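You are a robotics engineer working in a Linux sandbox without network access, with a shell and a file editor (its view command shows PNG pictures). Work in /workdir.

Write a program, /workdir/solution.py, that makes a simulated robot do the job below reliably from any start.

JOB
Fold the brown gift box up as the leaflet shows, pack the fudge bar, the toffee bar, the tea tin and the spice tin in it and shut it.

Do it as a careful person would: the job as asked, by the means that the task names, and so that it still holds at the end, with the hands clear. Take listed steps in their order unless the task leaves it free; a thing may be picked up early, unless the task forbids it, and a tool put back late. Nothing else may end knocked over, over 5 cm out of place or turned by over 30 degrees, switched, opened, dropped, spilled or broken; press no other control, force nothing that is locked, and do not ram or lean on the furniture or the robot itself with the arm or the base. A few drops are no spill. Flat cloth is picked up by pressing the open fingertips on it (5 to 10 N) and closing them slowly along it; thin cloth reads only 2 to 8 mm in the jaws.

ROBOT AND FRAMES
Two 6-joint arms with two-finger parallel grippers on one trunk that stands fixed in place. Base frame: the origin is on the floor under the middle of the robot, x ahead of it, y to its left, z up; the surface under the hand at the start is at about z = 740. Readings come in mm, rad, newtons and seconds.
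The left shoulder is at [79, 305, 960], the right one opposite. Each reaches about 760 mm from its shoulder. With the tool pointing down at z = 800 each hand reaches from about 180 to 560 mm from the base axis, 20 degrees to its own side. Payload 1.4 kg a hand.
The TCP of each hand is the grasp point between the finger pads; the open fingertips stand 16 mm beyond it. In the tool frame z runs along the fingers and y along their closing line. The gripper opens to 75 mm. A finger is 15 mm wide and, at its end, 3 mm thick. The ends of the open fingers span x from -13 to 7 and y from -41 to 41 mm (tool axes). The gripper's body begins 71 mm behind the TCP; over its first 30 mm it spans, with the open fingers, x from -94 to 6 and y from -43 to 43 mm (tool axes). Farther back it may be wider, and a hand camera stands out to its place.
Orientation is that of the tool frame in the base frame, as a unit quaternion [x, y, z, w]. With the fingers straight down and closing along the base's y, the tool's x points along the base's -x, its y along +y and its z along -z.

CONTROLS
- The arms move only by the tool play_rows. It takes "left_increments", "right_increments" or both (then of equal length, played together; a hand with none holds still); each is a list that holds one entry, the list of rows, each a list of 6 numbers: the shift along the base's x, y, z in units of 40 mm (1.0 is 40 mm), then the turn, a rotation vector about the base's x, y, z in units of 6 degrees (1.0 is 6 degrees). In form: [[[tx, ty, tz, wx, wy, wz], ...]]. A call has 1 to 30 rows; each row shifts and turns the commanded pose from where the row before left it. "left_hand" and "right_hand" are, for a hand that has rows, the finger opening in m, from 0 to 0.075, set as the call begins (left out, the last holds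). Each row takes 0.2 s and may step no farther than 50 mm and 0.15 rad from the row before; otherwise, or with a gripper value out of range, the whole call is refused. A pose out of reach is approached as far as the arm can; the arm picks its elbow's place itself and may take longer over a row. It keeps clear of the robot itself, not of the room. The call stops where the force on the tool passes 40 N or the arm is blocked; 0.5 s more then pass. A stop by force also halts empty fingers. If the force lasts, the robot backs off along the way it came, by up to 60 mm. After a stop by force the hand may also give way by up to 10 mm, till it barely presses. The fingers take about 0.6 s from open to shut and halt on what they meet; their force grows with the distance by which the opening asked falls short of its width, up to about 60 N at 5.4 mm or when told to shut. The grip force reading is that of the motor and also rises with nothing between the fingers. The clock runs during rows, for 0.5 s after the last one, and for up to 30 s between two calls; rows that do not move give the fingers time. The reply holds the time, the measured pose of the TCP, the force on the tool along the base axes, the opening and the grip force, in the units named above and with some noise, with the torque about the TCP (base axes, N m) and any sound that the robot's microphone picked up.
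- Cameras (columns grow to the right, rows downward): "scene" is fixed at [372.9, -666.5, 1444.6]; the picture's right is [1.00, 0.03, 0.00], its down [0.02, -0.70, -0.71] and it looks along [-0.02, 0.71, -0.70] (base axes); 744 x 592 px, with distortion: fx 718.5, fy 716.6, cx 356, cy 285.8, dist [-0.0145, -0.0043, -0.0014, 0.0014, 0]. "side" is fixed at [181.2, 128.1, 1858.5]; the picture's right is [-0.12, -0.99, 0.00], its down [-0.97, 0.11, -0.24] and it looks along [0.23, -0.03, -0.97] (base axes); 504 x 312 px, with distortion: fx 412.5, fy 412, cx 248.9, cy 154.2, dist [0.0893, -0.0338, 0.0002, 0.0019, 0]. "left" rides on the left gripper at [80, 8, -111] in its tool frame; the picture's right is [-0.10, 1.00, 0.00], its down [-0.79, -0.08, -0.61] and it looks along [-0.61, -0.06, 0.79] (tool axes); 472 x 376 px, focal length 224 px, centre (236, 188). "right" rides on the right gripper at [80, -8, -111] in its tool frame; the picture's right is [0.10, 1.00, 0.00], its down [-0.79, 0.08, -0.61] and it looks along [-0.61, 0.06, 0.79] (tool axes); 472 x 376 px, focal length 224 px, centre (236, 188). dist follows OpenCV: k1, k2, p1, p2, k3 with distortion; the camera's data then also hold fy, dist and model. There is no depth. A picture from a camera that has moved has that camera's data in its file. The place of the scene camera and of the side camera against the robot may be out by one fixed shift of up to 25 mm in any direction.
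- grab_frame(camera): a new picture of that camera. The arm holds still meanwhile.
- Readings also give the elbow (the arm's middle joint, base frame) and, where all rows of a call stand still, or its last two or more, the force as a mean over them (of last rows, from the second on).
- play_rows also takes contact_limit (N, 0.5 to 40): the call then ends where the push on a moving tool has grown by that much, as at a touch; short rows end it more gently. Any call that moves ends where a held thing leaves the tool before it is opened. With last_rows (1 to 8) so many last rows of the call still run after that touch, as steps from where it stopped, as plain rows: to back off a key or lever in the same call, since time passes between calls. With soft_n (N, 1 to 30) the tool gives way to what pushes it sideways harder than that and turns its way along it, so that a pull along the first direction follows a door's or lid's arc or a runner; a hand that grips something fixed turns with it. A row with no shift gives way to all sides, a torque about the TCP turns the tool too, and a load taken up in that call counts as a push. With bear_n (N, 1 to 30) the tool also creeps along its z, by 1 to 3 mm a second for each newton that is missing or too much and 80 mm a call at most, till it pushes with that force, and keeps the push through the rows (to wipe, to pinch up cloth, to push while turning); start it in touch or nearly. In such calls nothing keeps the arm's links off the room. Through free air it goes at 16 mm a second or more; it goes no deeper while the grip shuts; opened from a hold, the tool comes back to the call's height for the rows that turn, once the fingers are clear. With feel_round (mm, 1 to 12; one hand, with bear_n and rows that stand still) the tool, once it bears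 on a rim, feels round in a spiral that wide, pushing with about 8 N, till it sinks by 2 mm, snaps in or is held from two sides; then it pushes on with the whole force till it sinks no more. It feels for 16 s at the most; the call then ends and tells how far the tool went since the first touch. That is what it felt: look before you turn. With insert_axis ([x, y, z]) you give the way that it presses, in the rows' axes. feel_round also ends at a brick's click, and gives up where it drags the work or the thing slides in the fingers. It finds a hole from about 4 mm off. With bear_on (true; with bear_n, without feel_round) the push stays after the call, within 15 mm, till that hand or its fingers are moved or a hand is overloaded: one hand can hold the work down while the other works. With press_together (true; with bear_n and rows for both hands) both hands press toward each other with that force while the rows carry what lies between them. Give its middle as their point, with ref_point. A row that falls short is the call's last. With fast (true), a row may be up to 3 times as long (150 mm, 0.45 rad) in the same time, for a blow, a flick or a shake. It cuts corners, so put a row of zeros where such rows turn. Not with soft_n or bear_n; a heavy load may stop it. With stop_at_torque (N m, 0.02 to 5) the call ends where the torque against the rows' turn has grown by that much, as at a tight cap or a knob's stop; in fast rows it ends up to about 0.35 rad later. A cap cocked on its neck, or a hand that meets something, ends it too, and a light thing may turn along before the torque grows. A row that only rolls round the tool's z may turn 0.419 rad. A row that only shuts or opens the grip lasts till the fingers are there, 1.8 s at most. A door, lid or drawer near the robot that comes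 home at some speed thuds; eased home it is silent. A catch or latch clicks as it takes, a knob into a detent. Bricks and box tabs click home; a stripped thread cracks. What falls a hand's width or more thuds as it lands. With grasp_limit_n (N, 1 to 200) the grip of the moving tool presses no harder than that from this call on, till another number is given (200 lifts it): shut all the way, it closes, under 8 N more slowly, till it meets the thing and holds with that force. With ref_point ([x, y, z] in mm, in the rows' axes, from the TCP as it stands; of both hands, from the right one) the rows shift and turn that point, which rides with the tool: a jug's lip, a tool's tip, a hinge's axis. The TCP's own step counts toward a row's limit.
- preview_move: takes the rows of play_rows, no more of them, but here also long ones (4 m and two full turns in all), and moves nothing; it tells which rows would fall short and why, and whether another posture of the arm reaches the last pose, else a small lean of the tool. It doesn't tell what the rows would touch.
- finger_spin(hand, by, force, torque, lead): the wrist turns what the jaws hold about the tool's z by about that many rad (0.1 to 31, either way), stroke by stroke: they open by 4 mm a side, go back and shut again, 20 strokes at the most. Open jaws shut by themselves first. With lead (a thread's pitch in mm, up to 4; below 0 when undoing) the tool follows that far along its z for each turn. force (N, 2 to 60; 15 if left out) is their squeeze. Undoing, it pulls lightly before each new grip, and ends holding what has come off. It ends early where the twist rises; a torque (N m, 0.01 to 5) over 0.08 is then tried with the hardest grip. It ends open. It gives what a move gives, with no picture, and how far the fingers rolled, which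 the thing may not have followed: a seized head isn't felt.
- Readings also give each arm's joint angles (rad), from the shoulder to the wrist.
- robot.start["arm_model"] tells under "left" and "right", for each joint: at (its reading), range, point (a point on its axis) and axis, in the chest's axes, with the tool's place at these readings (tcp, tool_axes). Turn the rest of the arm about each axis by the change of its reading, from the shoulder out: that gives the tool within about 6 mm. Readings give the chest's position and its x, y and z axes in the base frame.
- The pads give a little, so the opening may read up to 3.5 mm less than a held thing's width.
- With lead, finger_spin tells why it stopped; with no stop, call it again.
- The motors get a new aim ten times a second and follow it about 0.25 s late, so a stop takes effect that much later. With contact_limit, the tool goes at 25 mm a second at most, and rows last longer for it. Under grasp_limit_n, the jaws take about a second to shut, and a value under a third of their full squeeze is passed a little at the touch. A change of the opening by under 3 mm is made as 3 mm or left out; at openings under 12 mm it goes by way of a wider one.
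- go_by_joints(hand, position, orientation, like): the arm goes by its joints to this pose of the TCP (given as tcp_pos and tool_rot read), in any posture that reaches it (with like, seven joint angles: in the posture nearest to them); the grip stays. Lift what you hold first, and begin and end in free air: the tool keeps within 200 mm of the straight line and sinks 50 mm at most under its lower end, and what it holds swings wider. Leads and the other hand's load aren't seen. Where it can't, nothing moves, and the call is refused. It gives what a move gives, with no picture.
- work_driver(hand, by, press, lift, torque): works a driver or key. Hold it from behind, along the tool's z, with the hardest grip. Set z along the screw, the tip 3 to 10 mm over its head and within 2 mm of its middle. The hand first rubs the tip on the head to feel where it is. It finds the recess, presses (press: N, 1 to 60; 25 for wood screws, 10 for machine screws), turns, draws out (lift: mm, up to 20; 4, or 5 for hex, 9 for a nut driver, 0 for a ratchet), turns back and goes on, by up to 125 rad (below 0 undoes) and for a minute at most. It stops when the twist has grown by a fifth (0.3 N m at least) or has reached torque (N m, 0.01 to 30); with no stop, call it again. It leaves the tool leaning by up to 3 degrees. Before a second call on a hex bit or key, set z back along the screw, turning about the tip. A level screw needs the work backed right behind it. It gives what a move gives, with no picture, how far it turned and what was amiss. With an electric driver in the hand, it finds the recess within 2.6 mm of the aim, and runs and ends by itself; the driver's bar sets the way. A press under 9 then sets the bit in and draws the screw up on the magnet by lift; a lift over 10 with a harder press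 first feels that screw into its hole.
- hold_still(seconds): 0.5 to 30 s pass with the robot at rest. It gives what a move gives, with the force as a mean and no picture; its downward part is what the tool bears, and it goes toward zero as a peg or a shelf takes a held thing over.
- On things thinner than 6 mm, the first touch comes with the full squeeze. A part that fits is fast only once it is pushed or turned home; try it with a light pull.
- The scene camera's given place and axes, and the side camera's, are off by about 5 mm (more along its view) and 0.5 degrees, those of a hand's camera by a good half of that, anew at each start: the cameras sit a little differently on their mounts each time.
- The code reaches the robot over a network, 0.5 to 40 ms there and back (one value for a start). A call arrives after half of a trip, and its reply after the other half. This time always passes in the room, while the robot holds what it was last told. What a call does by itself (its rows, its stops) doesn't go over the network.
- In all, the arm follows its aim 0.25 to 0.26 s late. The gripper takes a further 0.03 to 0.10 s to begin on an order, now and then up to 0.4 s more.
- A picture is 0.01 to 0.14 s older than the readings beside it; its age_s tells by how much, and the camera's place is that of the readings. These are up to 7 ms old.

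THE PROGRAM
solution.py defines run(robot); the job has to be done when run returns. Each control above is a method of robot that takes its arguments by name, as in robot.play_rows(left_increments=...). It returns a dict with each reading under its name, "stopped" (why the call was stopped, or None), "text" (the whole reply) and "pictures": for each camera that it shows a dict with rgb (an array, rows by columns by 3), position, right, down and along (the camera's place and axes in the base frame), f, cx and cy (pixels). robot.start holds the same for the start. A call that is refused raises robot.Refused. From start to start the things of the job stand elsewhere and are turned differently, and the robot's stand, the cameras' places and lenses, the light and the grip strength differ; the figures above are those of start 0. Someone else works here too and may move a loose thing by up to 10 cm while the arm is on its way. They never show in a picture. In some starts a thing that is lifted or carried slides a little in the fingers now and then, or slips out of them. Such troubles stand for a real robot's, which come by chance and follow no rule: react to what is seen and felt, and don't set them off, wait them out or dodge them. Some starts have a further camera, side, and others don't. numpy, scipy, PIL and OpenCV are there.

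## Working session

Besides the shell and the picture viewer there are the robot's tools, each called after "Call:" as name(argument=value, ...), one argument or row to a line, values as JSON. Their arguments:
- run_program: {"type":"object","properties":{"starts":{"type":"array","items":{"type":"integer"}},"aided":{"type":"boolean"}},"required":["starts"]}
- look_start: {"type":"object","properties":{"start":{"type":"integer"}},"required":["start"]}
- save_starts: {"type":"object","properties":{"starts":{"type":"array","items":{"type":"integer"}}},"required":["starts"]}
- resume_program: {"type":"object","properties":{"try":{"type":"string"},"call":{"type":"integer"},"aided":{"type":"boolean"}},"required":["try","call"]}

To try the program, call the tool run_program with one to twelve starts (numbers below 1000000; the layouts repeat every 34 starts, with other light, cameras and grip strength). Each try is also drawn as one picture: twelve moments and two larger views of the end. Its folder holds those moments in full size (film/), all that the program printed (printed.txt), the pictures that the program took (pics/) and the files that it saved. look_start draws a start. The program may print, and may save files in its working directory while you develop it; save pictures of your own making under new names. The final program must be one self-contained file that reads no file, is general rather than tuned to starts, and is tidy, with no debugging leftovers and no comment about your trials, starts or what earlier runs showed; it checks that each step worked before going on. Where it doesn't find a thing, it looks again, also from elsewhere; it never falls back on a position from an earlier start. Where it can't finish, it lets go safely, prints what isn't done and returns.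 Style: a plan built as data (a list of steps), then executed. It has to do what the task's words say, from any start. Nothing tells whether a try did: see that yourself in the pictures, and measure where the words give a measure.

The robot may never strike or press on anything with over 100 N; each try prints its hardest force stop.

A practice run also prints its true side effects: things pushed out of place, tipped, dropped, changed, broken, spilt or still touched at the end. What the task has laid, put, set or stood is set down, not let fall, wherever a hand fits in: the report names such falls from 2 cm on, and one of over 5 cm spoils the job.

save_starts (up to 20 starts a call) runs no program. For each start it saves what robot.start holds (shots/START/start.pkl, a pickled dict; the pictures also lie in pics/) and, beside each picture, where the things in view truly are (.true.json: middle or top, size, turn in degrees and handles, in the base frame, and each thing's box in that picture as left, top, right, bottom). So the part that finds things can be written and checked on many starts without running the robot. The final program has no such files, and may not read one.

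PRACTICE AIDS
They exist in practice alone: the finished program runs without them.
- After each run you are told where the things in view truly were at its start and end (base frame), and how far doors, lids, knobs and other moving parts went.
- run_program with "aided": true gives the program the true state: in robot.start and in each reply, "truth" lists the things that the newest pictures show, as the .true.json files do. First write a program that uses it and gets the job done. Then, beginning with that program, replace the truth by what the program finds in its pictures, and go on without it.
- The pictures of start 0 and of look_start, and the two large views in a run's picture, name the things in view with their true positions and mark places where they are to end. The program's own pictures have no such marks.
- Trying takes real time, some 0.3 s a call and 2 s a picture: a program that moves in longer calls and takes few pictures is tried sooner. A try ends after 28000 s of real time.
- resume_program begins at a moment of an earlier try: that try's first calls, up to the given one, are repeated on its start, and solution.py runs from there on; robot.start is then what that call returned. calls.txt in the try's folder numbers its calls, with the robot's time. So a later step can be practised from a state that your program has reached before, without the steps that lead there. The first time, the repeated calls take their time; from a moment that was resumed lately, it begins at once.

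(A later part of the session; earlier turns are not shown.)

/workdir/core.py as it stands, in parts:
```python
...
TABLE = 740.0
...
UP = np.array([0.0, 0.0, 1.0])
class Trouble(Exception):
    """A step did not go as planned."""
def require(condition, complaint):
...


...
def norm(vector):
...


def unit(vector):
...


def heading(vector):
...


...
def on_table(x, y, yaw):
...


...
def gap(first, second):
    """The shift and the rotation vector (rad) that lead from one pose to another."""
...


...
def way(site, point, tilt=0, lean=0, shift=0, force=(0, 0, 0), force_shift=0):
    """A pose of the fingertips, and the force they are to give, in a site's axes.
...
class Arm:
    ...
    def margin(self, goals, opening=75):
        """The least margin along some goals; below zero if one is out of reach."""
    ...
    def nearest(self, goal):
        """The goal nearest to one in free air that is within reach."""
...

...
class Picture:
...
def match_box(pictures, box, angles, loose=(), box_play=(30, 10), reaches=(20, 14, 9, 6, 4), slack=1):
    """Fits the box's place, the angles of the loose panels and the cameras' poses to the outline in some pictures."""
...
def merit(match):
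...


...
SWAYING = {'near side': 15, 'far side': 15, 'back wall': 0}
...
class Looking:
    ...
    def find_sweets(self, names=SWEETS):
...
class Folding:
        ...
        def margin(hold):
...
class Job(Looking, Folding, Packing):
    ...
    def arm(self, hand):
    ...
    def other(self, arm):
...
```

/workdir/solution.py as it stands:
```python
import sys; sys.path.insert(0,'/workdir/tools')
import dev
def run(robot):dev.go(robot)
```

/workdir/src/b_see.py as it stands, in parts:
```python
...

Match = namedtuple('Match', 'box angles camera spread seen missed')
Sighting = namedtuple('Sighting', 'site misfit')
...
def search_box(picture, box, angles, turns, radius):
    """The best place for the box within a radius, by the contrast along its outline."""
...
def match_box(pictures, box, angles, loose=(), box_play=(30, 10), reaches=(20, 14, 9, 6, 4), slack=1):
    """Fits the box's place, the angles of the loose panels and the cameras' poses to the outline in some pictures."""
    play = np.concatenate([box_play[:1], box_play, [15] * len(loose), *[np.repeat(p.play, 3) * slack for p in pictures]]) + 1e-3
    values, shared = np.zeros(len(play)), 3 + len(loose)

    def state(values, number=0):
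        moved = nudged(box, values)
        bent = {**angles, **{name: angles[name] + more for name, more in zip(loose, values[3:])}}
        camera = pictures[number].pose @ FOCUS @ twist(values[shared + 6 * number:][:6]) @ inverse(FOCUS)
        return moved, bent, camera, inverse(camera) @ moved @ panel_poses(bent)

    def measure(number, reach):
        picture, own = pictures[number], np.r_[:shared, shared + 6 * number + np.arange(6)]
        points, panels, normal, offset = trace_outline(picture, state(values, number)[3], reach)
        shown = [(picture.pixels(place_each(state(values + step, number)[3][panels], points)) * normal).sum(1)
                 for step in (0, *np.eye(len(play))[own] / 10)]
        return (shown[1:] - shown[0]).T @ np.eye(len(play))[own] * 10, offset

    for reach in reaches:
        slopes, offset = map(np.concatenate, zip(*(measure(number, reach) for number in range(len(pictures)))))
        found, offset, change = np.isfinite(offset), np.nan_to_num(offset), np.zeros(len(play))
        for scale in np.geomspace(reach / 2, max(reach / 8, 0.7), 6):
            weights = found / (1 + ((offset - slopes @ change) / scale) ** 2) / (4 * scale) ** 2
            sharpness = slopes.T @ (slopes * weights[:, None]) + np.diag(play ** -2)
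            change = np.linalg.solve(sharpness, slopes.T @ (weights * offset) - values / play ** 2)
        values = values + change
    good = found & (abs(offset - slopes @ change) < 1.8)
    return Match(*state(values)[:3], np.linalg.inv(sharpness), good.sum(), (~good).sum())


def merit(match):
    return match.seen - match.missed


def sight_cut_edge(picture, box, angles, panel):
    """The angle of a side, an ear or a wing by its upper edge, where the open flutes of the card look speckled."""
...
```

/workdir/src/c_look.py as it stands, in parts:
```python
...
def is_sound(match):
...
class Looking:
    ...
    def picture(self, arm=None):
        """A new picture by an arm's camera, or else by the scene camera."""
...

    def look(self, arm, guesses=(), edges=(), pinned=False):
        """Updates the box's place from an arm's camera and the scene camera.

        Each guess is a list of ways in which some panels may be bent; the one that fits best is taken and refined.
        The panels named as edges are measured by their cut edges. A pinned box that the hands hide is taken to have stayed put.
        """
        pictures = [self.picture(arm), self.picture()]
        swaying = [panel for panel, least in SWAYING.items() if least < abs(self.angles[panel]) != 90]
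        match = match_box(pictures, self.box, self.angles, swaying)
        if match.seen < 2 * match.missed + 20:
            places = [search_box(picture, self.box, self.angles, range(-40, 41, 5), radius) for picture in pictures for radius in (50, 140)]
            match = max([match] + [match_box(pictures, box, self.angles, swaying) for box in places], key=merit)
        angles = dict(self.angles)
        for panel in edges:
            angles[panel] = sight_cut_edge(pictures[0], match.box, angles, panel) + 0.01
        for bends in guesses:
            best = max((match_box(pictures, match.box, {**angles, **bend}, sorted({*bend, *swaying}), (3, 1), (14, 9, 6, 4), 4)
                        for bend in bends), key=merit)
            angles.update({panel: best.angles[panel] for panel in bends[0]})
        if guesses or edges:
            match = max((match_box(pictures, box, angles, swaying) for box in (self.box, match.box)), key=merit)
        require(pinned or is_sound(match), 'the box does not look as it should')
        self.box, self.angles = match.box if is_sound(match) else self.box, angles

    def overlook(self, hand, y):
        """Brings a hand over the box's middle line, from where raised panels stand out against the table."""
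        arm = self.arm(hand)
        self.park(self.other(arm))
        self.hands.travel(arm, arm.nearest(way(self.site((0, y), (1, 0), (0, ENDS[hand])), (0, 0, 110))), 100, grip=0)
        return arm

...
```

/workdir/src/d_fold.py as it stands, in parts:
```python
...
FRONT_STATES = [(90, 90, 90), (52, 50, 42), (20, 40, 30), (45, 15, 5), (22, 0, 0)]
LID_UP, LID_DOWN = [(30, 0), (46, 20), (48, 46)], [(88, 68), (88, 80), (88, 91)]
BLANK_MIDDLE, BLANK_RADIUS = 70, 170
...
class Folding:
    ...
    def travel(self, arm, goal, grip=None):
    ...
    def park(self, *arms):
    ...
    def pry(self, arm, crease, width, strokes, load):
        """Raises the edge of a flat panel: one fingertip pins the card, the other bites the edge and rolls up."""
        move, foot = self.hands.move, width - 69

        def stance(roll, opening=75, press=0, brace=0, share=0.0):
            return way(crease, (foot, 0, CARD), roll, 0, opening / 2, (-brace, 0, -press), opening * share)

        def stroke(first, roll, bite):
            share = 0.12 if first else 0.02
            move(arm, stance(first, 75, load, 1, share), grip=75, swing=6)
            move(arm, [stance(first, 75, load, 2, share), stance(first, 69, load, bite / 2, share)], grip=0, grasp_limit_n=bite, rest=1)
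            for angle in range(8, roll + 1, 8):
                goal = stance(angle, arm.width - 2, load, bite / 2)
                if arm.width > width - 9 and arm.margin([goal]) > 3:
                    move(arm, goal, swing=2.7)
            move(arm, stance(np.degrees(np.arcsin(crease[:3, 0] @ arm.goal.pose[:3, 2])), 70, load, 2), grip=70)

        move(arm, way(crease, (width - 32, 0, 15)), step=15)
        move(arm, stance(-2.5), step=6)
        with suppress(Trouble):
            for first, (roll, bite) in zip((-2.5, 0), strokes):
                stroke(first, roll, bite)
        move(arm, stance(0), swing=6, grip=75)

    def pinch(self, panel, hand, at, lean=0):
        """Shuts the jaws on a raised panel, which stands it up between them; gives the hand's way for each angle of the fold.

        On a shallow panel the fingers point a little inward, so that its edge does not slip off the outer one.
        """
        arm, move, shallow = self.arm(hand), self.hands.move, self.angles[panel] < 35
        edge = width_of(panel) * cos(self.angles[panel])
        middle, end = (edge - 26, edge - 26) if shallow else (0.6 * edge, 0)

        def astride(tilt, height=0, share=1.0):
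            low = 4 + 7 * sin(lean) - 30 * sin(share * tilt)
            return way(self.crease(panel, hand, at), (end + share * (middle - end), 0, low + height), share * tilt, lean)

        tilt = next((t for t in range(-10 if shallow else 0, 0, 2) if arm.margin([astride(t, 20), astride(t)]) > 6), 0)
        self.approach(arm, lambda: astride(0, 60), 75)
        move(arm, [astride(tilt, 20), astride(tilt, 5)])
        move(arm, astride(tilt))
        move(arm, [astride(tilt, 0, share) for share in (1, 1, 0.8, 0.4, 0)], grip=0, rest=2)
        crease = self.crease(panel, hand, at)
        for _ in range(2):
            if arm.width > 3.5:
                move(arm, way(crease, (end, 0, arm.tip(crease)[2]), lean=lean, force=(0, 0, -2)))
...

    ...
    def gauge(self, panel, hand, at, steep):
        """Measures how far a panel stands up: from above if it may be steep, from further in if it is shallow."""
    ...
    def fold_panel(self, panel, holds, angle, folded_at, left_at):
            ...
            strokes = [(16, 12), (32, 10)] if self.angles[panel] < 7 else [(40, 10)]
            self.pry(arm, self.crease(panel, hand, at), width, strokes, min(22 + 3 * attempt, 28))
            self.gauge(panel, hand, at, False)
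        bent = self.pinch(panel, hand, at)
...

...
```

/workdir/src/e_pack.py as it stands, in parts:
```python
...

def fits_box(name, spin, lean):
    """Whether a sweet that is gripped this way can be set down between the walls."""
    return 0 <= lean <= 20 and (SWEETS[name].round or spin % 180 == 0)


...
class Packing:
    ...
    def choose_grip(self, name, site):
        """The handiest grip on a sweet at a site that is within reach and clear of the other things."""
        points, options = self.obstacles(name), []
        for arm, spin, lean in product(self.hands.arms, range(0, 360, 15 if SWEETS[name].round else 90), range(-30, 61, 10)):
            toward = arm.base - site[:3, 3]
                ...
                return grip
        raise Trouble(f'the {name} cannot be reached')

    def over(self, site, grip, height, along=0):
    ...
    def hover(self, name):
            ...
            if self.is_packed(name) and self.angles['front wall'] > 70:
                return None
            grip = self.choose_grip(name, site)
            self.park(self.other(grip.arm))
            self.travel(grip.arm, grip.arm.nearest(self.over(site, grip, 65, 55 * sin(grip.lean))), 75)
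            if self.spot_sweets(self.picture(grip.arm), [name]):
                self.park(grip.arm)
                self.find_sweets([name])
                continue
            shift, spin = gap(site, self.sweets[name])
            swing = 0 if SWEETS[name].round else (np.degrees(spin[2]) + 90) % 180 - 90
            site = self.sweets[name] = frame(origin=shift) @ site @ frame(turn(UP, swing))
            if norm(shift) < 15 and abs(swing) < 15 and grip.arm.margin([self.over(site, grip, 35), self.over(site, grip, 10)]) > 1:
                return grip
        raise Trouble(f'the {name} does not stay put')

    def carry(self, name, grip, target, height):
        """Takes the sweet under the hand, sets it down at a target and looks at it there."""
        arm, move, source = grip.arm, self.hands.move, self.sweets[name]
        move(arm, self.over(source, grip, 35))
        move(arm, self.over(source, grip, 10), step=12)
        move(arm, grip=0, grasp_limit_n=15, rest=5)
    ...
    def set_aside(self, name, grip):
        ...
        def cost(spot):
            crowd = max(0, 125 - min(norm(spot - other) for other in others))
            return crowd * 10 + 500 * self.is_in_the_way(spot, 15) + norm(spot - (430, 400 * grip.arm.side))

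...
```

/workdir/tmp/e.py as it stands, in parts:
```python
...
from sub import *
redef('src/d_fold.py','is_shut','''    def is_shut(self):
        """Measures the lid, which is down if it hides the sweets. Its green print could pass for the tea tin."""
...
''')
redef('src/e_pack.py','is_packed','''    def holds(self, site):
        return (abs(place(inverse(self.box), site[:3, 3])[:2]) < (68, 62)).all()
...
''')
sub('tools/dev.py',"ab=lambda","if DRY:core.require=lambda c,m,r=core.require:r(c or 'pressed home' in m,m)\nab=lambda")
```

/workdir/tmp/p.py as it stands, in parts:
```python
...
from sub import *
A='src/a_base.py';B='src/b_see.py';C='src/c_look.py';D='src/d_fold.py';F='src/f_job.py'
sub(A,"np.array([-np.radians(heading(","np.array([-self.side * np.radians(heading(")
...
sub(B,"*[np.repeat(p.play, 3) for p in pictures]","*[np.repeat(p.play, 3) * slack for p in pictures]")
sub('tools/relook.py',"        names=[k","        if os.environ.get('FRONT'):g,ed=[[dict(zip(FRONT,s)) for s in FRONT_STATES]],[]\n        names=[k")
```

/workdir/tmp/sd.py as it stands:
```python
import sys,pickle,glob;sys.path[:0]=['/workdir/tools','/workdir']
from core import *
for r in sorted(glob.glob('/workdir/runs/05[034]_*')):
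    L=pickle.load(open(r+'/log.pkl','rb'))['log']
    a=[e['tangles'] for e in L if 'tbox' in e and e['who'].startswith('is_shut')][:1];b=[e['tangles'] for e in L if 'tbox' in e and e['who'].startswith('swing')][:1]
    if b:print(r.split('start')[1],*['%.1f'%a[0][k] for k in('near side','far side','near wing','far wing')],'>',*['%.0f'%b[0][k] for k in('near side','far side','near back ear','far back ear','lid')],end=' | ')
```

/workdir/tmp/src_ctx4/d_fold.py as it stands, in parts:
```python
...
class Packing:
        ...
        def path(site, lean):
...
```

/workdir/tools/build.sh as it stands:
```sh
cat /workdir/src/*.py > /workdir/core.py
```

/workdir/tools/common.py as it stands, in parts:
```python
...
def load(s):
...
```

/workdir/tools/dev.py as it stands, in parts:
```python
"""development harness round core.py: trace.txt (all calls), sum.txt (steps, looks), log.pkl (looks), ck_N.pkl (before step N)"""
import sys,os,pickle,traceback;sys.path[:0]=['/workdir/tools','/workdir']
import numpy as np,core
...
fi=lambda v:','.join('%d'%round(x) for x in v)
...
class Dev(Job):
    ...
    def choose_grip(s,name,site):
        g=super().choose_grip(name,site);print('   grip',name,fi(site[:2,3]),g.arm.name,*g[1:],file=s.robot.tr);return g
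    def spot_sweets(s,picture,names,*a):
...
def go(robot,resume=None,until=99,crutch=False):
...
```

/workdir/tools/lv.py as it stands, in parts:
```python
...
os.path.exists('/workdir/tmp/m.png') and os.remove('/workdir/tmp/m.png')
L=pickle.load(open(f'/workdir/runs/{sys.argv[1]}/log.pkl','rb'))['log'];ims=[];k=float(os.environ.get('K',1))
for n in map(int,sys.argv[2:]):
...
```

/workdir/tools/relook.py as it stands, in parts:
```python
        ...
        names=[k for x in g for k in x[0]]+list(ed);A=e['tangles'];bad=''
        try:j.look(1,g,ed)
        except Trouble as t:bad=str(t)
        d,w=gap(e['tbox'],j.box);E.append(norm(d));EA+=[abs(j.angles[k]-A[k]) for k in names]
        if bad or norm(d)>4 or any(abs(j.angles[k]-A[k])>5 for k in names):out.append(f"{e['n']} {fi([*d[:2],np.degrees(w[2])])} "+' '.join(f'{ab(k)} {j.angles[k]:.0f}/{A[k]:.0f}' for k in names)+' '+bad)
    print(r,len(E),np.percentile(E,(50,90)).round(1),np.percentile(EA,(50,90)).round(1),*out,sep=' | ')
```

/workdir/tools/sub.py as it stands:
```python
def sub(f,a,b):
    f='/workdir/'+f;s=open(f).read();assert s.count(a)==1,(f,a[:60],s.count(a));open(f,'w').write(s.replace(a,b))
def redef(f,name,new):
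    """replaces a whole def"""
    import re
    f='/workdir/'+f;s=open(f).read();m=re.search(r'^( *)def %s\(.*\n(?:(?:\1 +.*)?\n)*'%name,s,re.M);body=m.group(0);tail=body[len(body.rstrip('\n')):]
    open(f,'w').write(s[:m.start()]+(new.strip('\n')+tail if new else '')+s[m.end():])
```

```bash
cd /workdir && export OMP_NUM_THREADS=1 && sed -i "s/e\['who'\].startswith('is_shut')/\"'lid': 20\" in str(e['guesses'])/;s/e\['who'\].startswith('swing')/\"'lid': 42\" in str(e['guesses'])/" tmp/sd.py && python tmp/sd.py; python tmp/bx.py | grep ^54 | cut -d'|' -f2 | tr '\n' '|'
```

```text
107 90.4 89.7 93.0 93.5 > 90 90 90 90 66 | 109 89.0 89.6 93.0 93.6 > 89 90 90 90 66 | 110 89.0 89.1 99.6 93.6 > 89 89 90 90 64 | 111 90.2 89.8 93.2 92.6 > 90 90 90 90 65 | 112 90.6 88.9 94.7 97.8 > 91 89 90 90 66 | 113 90.8 89.1 92.2 93.0 > 91 89 90 90 64 | 116 90.5 89.4 91.0 93.0 > 90 89 90 90 67 | 118 89.7 89.6 93.9 93.4 > 90 90 90 90 39 | 120 90.6 89.5 92.8 93.4 > 91 90 90 90 64 | 121 89.1 89.7 92.5 93.7 > 89 90 90 90 66 | 122 90.1 89.1 93.2 94.5 > 90 89 90 90 66 | 124 89.1 89.2 93.6 96.2 > 89 89 90 90 64 | 126 90.0 89.6 93.2 94.2 > 90 90 90 90 65 | 127 89.1 89.6 92.5 94.1 > 89 90 90 90 67 | 129 90.5 89.5 91.7 93.4 > 90 90 90 90 60 | 132 90.9 88.9 93.2 94.6 > 91 89 90 90 64 | 133 89.1 89.9 92.9 93.4 > 89 90 90 90 65 | 135 90.1 89.8 93.6 92.4 > 90 90 90 90 64 |  4 n2 a25 364 350 | 4 n3 a35 376 364 361 | 4 n3 a27 363 360 | 4 n2 a20 376 366 | 4 n2 a24 377 366 | 4 n2 a27 368 | 4 n1 a22 387 376 | 4 n1 a17 380 365 | 4 n2 a22 374 358 363 | 4 n2 a22 362 354 | 4 n1 a18 380 384 379 | 4 n2 a30 367 359 |
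```

```bash
cd /workdir && export OMP_NUM_THREADS=1 && O=1 K=1.2 H=300 python tools/lv.py 054_start118 579 580; cat > tmp/l1.py <<'E'
import sys,pickle;sys.path[:0]=['/workdir/tools','/workdir']
from core import *
from dev import fi
L=pickle.load(open(f'/workdir/runs/{sys.argv[1]}/log.pkl','rb'))['log']
for n in sys.argv[2:]:
    i=[e['n'] for e in L].index(int(n));e=L[i];P=[]
    for x in L[i-1],e:p=Picture(x['data']);p.pose,p.play=x['pose'],x['play'];P.append(p)
    print(n,'prior',fi(gap(e['tbox'],e['box'])[0]))
    for nm,ps in(('both',P),('hand',P[:1]),('scene',P[1:])):
        print(' ',nm,*[(lambda m:f"{fi(gap(e['tbox'],m.box)[0][:2])} {m.seen}/{m.missed}")(match_box(ps,e['box'],A,[k for k in SWAYING if 15<A[k]<88],reaches=R)) for A in(e['angles'],e['tangles']) for R in((20,14,9,6,4),(6,4,4))],sep=' | ')
E
python tmp/l1.py 054_start118 580 588; python tmp/l1.py 054_start126 563; python tmp/l1.py 053_start109 165;python tmp/l1.py 053_start112 212
```

```text
580 prior 2,-2,0
  | both | 1,9 295/161 | 1,-1 277/166 | 1,9 282/168 | 1,-1 286/173
  | hand | 1,10 108/80 | 1,-1 91/96 | 1,10 112/81 | 0,-1 93/84
  | scene | 2,0 191/68 | 2,0 191/68 | 2,0 190/70 | 2,0 190/70
588 prior 1,22,0
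  | both | 10,2 255/314 | 2,20 157/369 | 11,2 324/212 | 2,20 121/334
  | hand | 12,14 119/180 | -11,20 91/124 | 12,18 98/153 | -1,20 34/78
  | scene | 0,-3 156/155 | 2,18 97/196 | 2,-1 239/89 | 2,18 101/219
563 prior 1,1,0
  | both | 1,0 315/81 | 1,0 315/94 | 1,0 317/91 | 1,0 317/93
  | hand | 1,0 137/52 | 1,0 139/51 | 1,0 143/51 | 1,0 131/50
  | scene | 0,0 206/57 | 0,0 211/57 | 0,1 207/57 | 0,1 209/57
165 prior 3,-4,0
  | both | 7,0 276/143 | 7,0 275/148 | -2,-1 175/107 | 1,-1 169/119
  | hand | 7,2 181/77 | 7,2 172/76 | -10,0 74/55 | 5,-3 69/70
  | scene | 1,-1 110/45 | 1,-1 111/43 | 1,0 111/43 | 1,0 112/42
212 prior -3,1,0
  | both | -7,1 275/134 | -7,2 247/159 | -6,1 254/155 | -6,1 256/149
  | hand | -10,-3 126/28 | -10,-3 128/27 | -10,-2 121/30 | -10,-3 117/35
  | scene | -1,4 181/74 | -1,4 185/73 | -1,4 184/73 | -1,4 183/73
```

View /workdir/tmp/m.png

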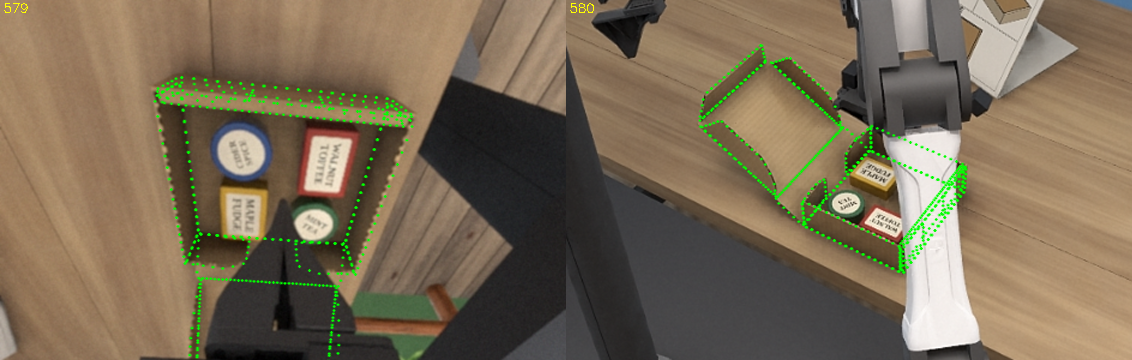

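```bash
cd /workdir && export OMP_NUM_THREADS=1 && python - <<'E'
import sys;sys.path.insert(0,'tools')
from sub import *
f='src/b_see.py'
sub(f,"'box angles camera spread seen missed'","'box angles camera spread seen missed strain'")
sub(f,"good.sum(), (~good).sum())","good.sum(), (~good).sum(), ((values / play)[shared:] ** 2).sum())")
sub(f,"return match.seen - match.missed","return match.seen - match.missed - 3 * match.strain")
f='src/c_look.py'
redef(f,'look','''
    def look(self, arm, guesses=(), edges=(), pinned=False):
        """Updates the box's place from an arm's camera and the scene camera.

        Each guess is a list of ways in which some panels may be bent; the one that fits best is taken and refined.
        The panels named as edges are measured by their cut edges. A pinned box that the hands hide is taken to have stayed put.
        """
        pictures, angles = [self.picture(arm), self.picture()], dict(self.angles)
        swaying = [panel for panel, least in SWAYING.items() if least < abs(angles[panel]) != 90]

        def best_fit(boxes):
            by_scene = match_box(pictures[1:], self.box, angles, swaying).box
            close = [match_box(pictures, box, angles, swaying, reaches=(6, 4, 4)) for box in (self.box, by_scene)]
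            return max(close + [match_box(pictures, box, angles, swaying) for box in boxes], key=merit)

        match = best_fit([self.box])
        if match.seen < 2 * match.missed + 20:
            places = [search_box(picture, self.box, angles, range(-40, 41, 5), radius) for picture in pictures for radius in (50, 140)]
            match = max(match, best_fit(places), key=merit)
        for panel in edges:
            angles[panel] = sight_cut_edge(pictures[0], match.box, angles, panel) + 0.01
        for bends in guesses:
            best = max((match_box(pictures, match.box, {**angles, **bend}, sorted({*bend, *swaying}), (3, 1), (14, 9, 6, 4), 4)
                        for bend in bends), key=merit)
            angles.update({panel: best.angles[panel] for panel in bends[0]})
        if guesses or edges:
            match = best_fit([self.box, match.box])
        require(pinned or is_sound(match), 'the box does not look as it should')
        self.box, self.angles = match.box if is_sound(match) else self.box, angles
''')
f='src/d_fold.py'
sub(f,"(edge - 26, edge - 26) if shallow","(edge - 26, 8) if shallow")
sub(f,"if arm.width > width - 9 and","if arm.width > 45 and")
sub(f,"min(22 + 3 * attempt, 28))\n            self.gauge(panel, hand, at, False)","25 if attempt else 22)\n            self.gauge(panel, hand, at, narrowest < width - 2)")
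sub(f,"            self.pry(arm,","            narrowest = self.pry(arm,")
sub(f,"""the other bites the edge and rolls up.\"\"\"
        move, foot = self.hands.move, width - 69""","""the other bites the edge and rolls up.

        Gives the narrowest opening that the jaws came to.
        \"\"\"
        move, foot, openings = self.hands.move, width - 69, [75]""")
sub(f,"                    move(arm, goal, swing=2.7)\n","                    move(arm, goal, swing=2.7)\n            openings.append(arm.width)\n")
sub(f,"        move(arm, stance(0), swing=6, grip=75)\n","        move(arm, stance(0), swing=6, grip=75)\n        return min(openings)\n")
sub(f,"narrowest < width - 2","narrowest < 44")
sub('tools/relook.py',"j.look(1,g,ed)","j.look(1,g,ed,\"'lid': 42\" in str(g))")
sub('tools/relook.py',"norm(d)>4 or any(abs(j.angles[k]-A[k])>5 for k in names)","norm(d)>6 or any(abs(j.angles[k]-A[k])>11 for k in names)")
E
sh tools/build.sh; grep -h " stroke:872" runs/054_*/trace.txt | grep -o "w[0-9]* .*\(flap\|nw\|fw\):[0-9]*" | sed 's/B:([^)]*) //' | awk -F'[ :]' '$3>60{printf "%s/%s ",$1,$3}'; echo
(cd runs; ls -d 053_* 054_start11*) | xargs python tools/relook.py > tmp/r1.txt 2>&1 &
(cd runs; ls -d 054_start1[23]*) | xargs python tools/relook.py > tmp/r2.txt 2>&1; wait; cut -c10-200 tmp/r1.txt tmp/r2.txt
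```

```text
w55/63 w37/92 w12/145 w18/136 w36/83 w20/141 w37/82 w20/141 w37/80 w19/138 w25/100 w39/79 w21/138 w31/90 w55/64 w53/61 w53/61 w56/62 w56/61 
Still running in the background as job /tmp/bash_jobs.1000/31a92f255fa8 (pid 10865).
```

```bash
cd /workdir && cut -c10-170 tmp/r1.txt tmp/r2.txt
```

```text
107 | 53 | [1.3 2.4] | [0.8 3.6]
109 | 54 | [1.7 2.9] | [1.4 4.8] | 165 7,0,0   | 300 2,-2,0 FW 90/90 wt 90/70 iw 90/109  | 303 1,-4,1 FW 53/90 wt 4/70 iw 8/109 
110 | 53 | [2.2 3.5] | [1.3 3.2]
111 | 51 | [1.8 3.1] | [ 1.  12.8] | 303 2,0,0 FW 90/90 wt 90/76 iw 90/103  | 306 1,1,0 FW 89/90 wt 90/76 iw 90/103  | 309 2,-1,0 FW 64/90 wt 55/76 iw 47/103 
112 | 48 | [2.  3.7] | [0.8 3. ] | 212 -7,1,0  
113 | 53 | [1.3 2.1] | [0.6 2.5]
114 | 23 | [  1.  193.5] | [1.3 2.6] | 206 164,-103,156 fs 16/15 the box does not look as it should | 209 164,-103,156 fs 16/15 the box does not look as it shoul
116 | 50 | [1.3 2.5] | [1.  2.8]
114 | 58 | [1.7 3.2] | [1.3 3.3]
118 | 57 | [1.9 3.6] | [1.6 3.8] | 214 6,-1,0   | 580 1,9,0 BW 32/32 lid -1/-0  | 603 0,1,-1 BW 50/70 lid 37/39  | 617 0,0,-1 BW 50/70 lid 37/39 
120 | 54 | [2.9 4.2] | [1.1 3.6]
121 | 62 | [1.2 2.4] | [ 1.3 11.7] | 440 -1,0,0 flap 8/73  | 454 -1,0,0 flap 2/74  | 473 0,0,0 flap 3/76  | 491 0,0,0 flap 2/76  | 509 -1,0,1 flap 1/77 
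122 | 50 | [1.4 2.5] | [1.2 3. ]
124 | 54 | [1.9 3.2] | [1.1 3.8]
126 | 50 | [1.3 2.7] | [1.1 3.3] | 563 1,0,-1 BW 26/32 lid 11/-0 
127 | 48 | [1.6 2.7] | [1.  2.1]
129 | 58 | [1.4 3.1] | [0.9 3.2] | 96 3,-8,0 ns 8/10 
132 | 54 | [1.2 2.2] | [0.8 2.4]
133 | 48 | [1.4 3.2] | [0.9 3.4]
135 | 48 | [1.3 2.1] | [1.1 2.5]
```

```bash
cd /workdir && export OMP_NUM_THREADS=1 && sed -i 's/{m.seen}\/{m.missed}/{m.seen}\/{m.missed} s{m.strain:.0f}/' tmp/l1.py && python tmp/l1.py 054_start118 580 214 | grep -v hand;python tmp/l1.py 054_start129 96;  python tmp/l1.py 054_start120 $(grep -o "look [0-9]* is_shut" runs/054_start120/trace.txt | head -1 | cut -d' ' -f2) | grep -v hand
```

```text
580 prior 2,-2,0
  | both | 1,9 295/161 s2 | 1,-1 277/166 s0 | 1,9 282/168 s2 | 1,-1 286/173 s0
  | scene | 2,0 191/68 s0 | 2,0 191/68 s0 | 2,0 190/70 s0 | 2,0 190/70 s0
214 prior 3,-2,0
  | both | 6,-1 315/178 s1 | 6,-1 308/179 s1 | 0,-1 244/134 s0 | 0,-1 245/133 s0
  | scene | 0,0 191/42 s0 | 0,0 191/42 s0 | 0,0 192/41 s0 | 0,0 192/41 s0
96 prior -2,-2,0
  | both | -1,0 289/143 s0 | -1,0 290/144 s0 | 5,-8 330/105 s6 | 2,-1 260/164 s1
  | hand | 3,-9 56/89 s0 | -5,-9 78/63 s0 | 6,-12 103/43 s1 | 5,-8 82/60 s0
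  | scene | 0,0 240/56 s0 | 0,0 236/58 s0 | -2,1 257/38 s0 | -2,1 254/39 s0
574 prior 2,0,0
  | both | 2,0 466/111 s0 | 2,0 468/115 s0 | 1,0 466/115 s0 | 1,0 470/110 s0
  | scene | 2,1 301/84 s0 | 2,1 302/85 s0 | 2,1 301/84 s0 | 2,1 307/82 s0
```

```bash
cd /workdir && export OMP_NUM_THREADS=1 && python - <<'E'
import sys;sys.path.insert(0,'tools')
from sub import *
f='src/c_look.py'
sub(f,'''        def best_fit(boxes):
            by_scene = match_box(pictures[1:], self.box, angles, swaying).box
            close = [match_box(pictures, box, angles, swaying, reaches=(6, 4, 4)) for box in (self.box, by_scene)]
            return max(close + [match_box(pictures, box, angles, swaying) for box in boxes], key=merit)
''','''        def best_fit(boxes):
            by_scene = match_box(pictures[1:], self.box, angles, swaying).box
            fits = [match_box(pictures, box, angles, swaying, reaches=(6, 4, 4)) for box in (self.box, by_scene)]
            fits += [match_box(pictures, box, angles, swaying) for box in boxes]
            return max(fits, key=lambda fit: merit(fit) - min(35, 0.3 * norm(gap(self.box, fit.box)[0]) ** 2))
''')
sub(f,"match = max(match, best_fit(places), key=merit)","match = best_fit([self.box, *places])")
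sub('src/d_fold.py',"[(30, 0), (46, 20), (48, 46)]","[(30, 0), (46, 20), (48, 46), (70, 40)]")
E
sh tools/build.sh
python tools/relook.py 054_start118 054_start129 053_start109 054_start114 052_start69 > tmp/r1.txt 2>&1 &
python tools/relook.py 054_start126 053_start112 052_start71 051_start49 051_start62 > tmp/r2.txt 2>&1; wait; cut -c10-170 tmp/r1.txt tmp/r2.txt
```

```text
118 | 57 | [1.8 3. ] | [1.6 3.8] | 214 6,-1,0   | 603 0,1,-1 BW 50/70 lid 37/39  | 617 0,0,-1 BW 50/70 lid 37/39 
129 | 58 | [1.4 3.1] | [0.9 3.2] | 96 3,-8,0 ns 8/10 
109 | 54 | [1.7 2.9] | [1.4 4.8] | 165 7,0,0   | 300 2,-2,0 FW 90/90 wt 90/70 iw 90/109  | 303 1,-4,1 FW 53/90 wt 4/70 iw 8/109 
114 | 58 | [1.7 3.2] | [1.3 3.3]
69 | 59 | [1.9 3. ] | [1.1 3.1] | 115 8,-2,0 ns 18/19 
126 | 50 | [1.3 2.7] | [1.1 3.2] | 563 1,0,-1 BW 26/32 lid 11/-0 
112 | 48 | [2.  3.7] | [0.8 3. ] | 212 -7,1,0  
71 | 61 | [1.7 2.5] | [1.2 7.4] | 365 2,-1,-1 FW 88/90 wt 90/76 iw 90/103  | 368 2,1,-1 FW 88/90 wt 90/76 iw 90/103  | 371 1,0,0 FW 87/90 wt 90/76 iw 90/103 
49 | 60 | [3.5 4.5] | [1.3 3.3] | 118 6,0,0 ns 11/12  | 163 8,-3,1 ns 55/54  | 261 7,0,1  
62 | 59 | [1.6 2.7] | [1.2 4.3] | 574 3,1,0 lid 49/95  | 614 1,1,0 lid 65/95 the box does not look as it should
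```

```bash
cd /workdir && export OMP_NUM_THREADS=1 && cat > tmp/far.py <<'E'
import sys,pickle,glob;sys.path[:0]=['/workdir/tools','/workdir']
from core import *
d,arms,_,_=pickle.load(open('/workdir/runs/054_start114/ck_16.pkl','rb'));arm=arms[1];print(np.degrees(arm.limits).round().tolist(),arm.base)
def far(lean,h,m,yaw=90):
    return max([x for x in range(560,900,5) if arm.margin([way(on_table(x,-291,yaw),(0,0,h),lean=lean)])>m] or [0])
for lean in 40,50,60,70,75,80:print(lean,far(lean,10,4),far(lean,35,4),far(lean,35,0),far(lean,35,-10),end=' | ')
E
python tmp/far.py; grep "grip tof\|spot.*tof" runs/054_start114/trace.txt | tail -7 | tr '\n' '|'
```

```text
[[-148.0, -88.0, 20.0, -88.0, 2.0, -118.0], [173.0, 118.0, 175.0, 88.0, 178.0, 118.0]] [  60.1 -299.9  740. ]
40 725 720 725 725 | 50 760 760 760 765 | 60 790 790 795 795 | 70 810 815 815 820 | 75 820 825 825 825 | 80 820 830 830 830 |    spot 43 fud - tof 1,2 tea -2,-1 spi 4,1|   spot 121 tof 1,2 tea -2,-1 spi 4,1 fud -2,-3|   grip toffee bar 707,-300 right 90 40|   spot 526 tof 5,4|   spot 537 tof 2,3 tea -3,-1 spi 5,0 fud -2,-3|   spot 547 tof 2,3 tea -2,-1 spi 5,0 fud -2,-3|   spot 557 tof 2,3 tea -3,-1 spi 5,0 fud -2,-3|
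```

```bash
cd /workdir && export OMP_NUM_THREADS=1 && python - <<'E'
import sys;sys.path.insert(0,'tools')
from sub import *
f='src/e_pack.py'
sub(f,"range(-30, 61, 10)","range(-30, 51, 10)")
sub(f,'''        """The handiest grip on a sweet at a site that is within reach and clear of the other things."""''','''        """The handiest grip on a sweet at a site that is within reach and clear of the other things, if there is one."""''')
sub(f,'''        raise Trouble(f'the {name} cannot be reached')
''','''        return None

    def rake(self, name):
        """Slides a sweet some way toward the free side of the table, with shut fingertips that press on it lightly."""
        spot = self.sweets[name][:3, 3]
        arm = self.hands.arms[int(spot[1] < 0)]
        stages = ((0, 45, 0, 0), (0, 25, 0, 0), (0, 22, 0, 4.5), (10, 22, 3, 4.5), (75, 22, 3, 4.5), (75, 25, 0, 0), (75, 50, 0, 0))
        for tilt, sense in product(range(0, 76, 5), (1, -1)):
            site = on_table(*spot[:2], heading(sense * (spot - arm.base)))
            toward = unit((*FREE_SPOT * (1, arm.side), TABLE) - spot) @ site[:3, :3]
            path = [way(site, toward * (far + 5) + UP * height, sense * tilt, force=toward * pull - UP * press)
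                    for far, height, pull, press in stages]
            if arm.margin(path, 0) > 3:
                self.park(self.other(arm))
                self.travel(arm, arm.nearest(path[0]), 0)
                self.hands.move(arm, path, step=8)
                self.park(arm)
                return self.find_sweets([name])
        raise Trouble(f'the {name} cannot be reached')
''')
sub(f,'''            grip = self.choose_grip(name, site)
''','''            grip = self.choose_grip(name, site)
            if not grip:
                self.rake(name)
                continue
''')
sub(f,"norm(spot - (430, 400 * grip.arm.side))","norm(spot - FREE_SPOT * (1, grip.arm.side))")
sub(f,"\n\n\ndef fits_box","\nFREE_SPOT = np.array([430, 400])\n\n\ndef fits_box")
sub('tools/dev.py',"g.arm.name,*g[1:],file","*((g.arm.name,*g[1:]) if g else '-'),file")
E
sh tools/build.sh; grep "^== 15" runs/054_start114/sum.txt; cat > solution.py <<'E'
import sys; sys.path.insert(0,'/workdir/tools')
import dev
def run(robot):dev.go(robot,resume=('054_start114',16),until=17)
E
```

```text
== 15 fold back wall up 508-522 t742 BW:31
```

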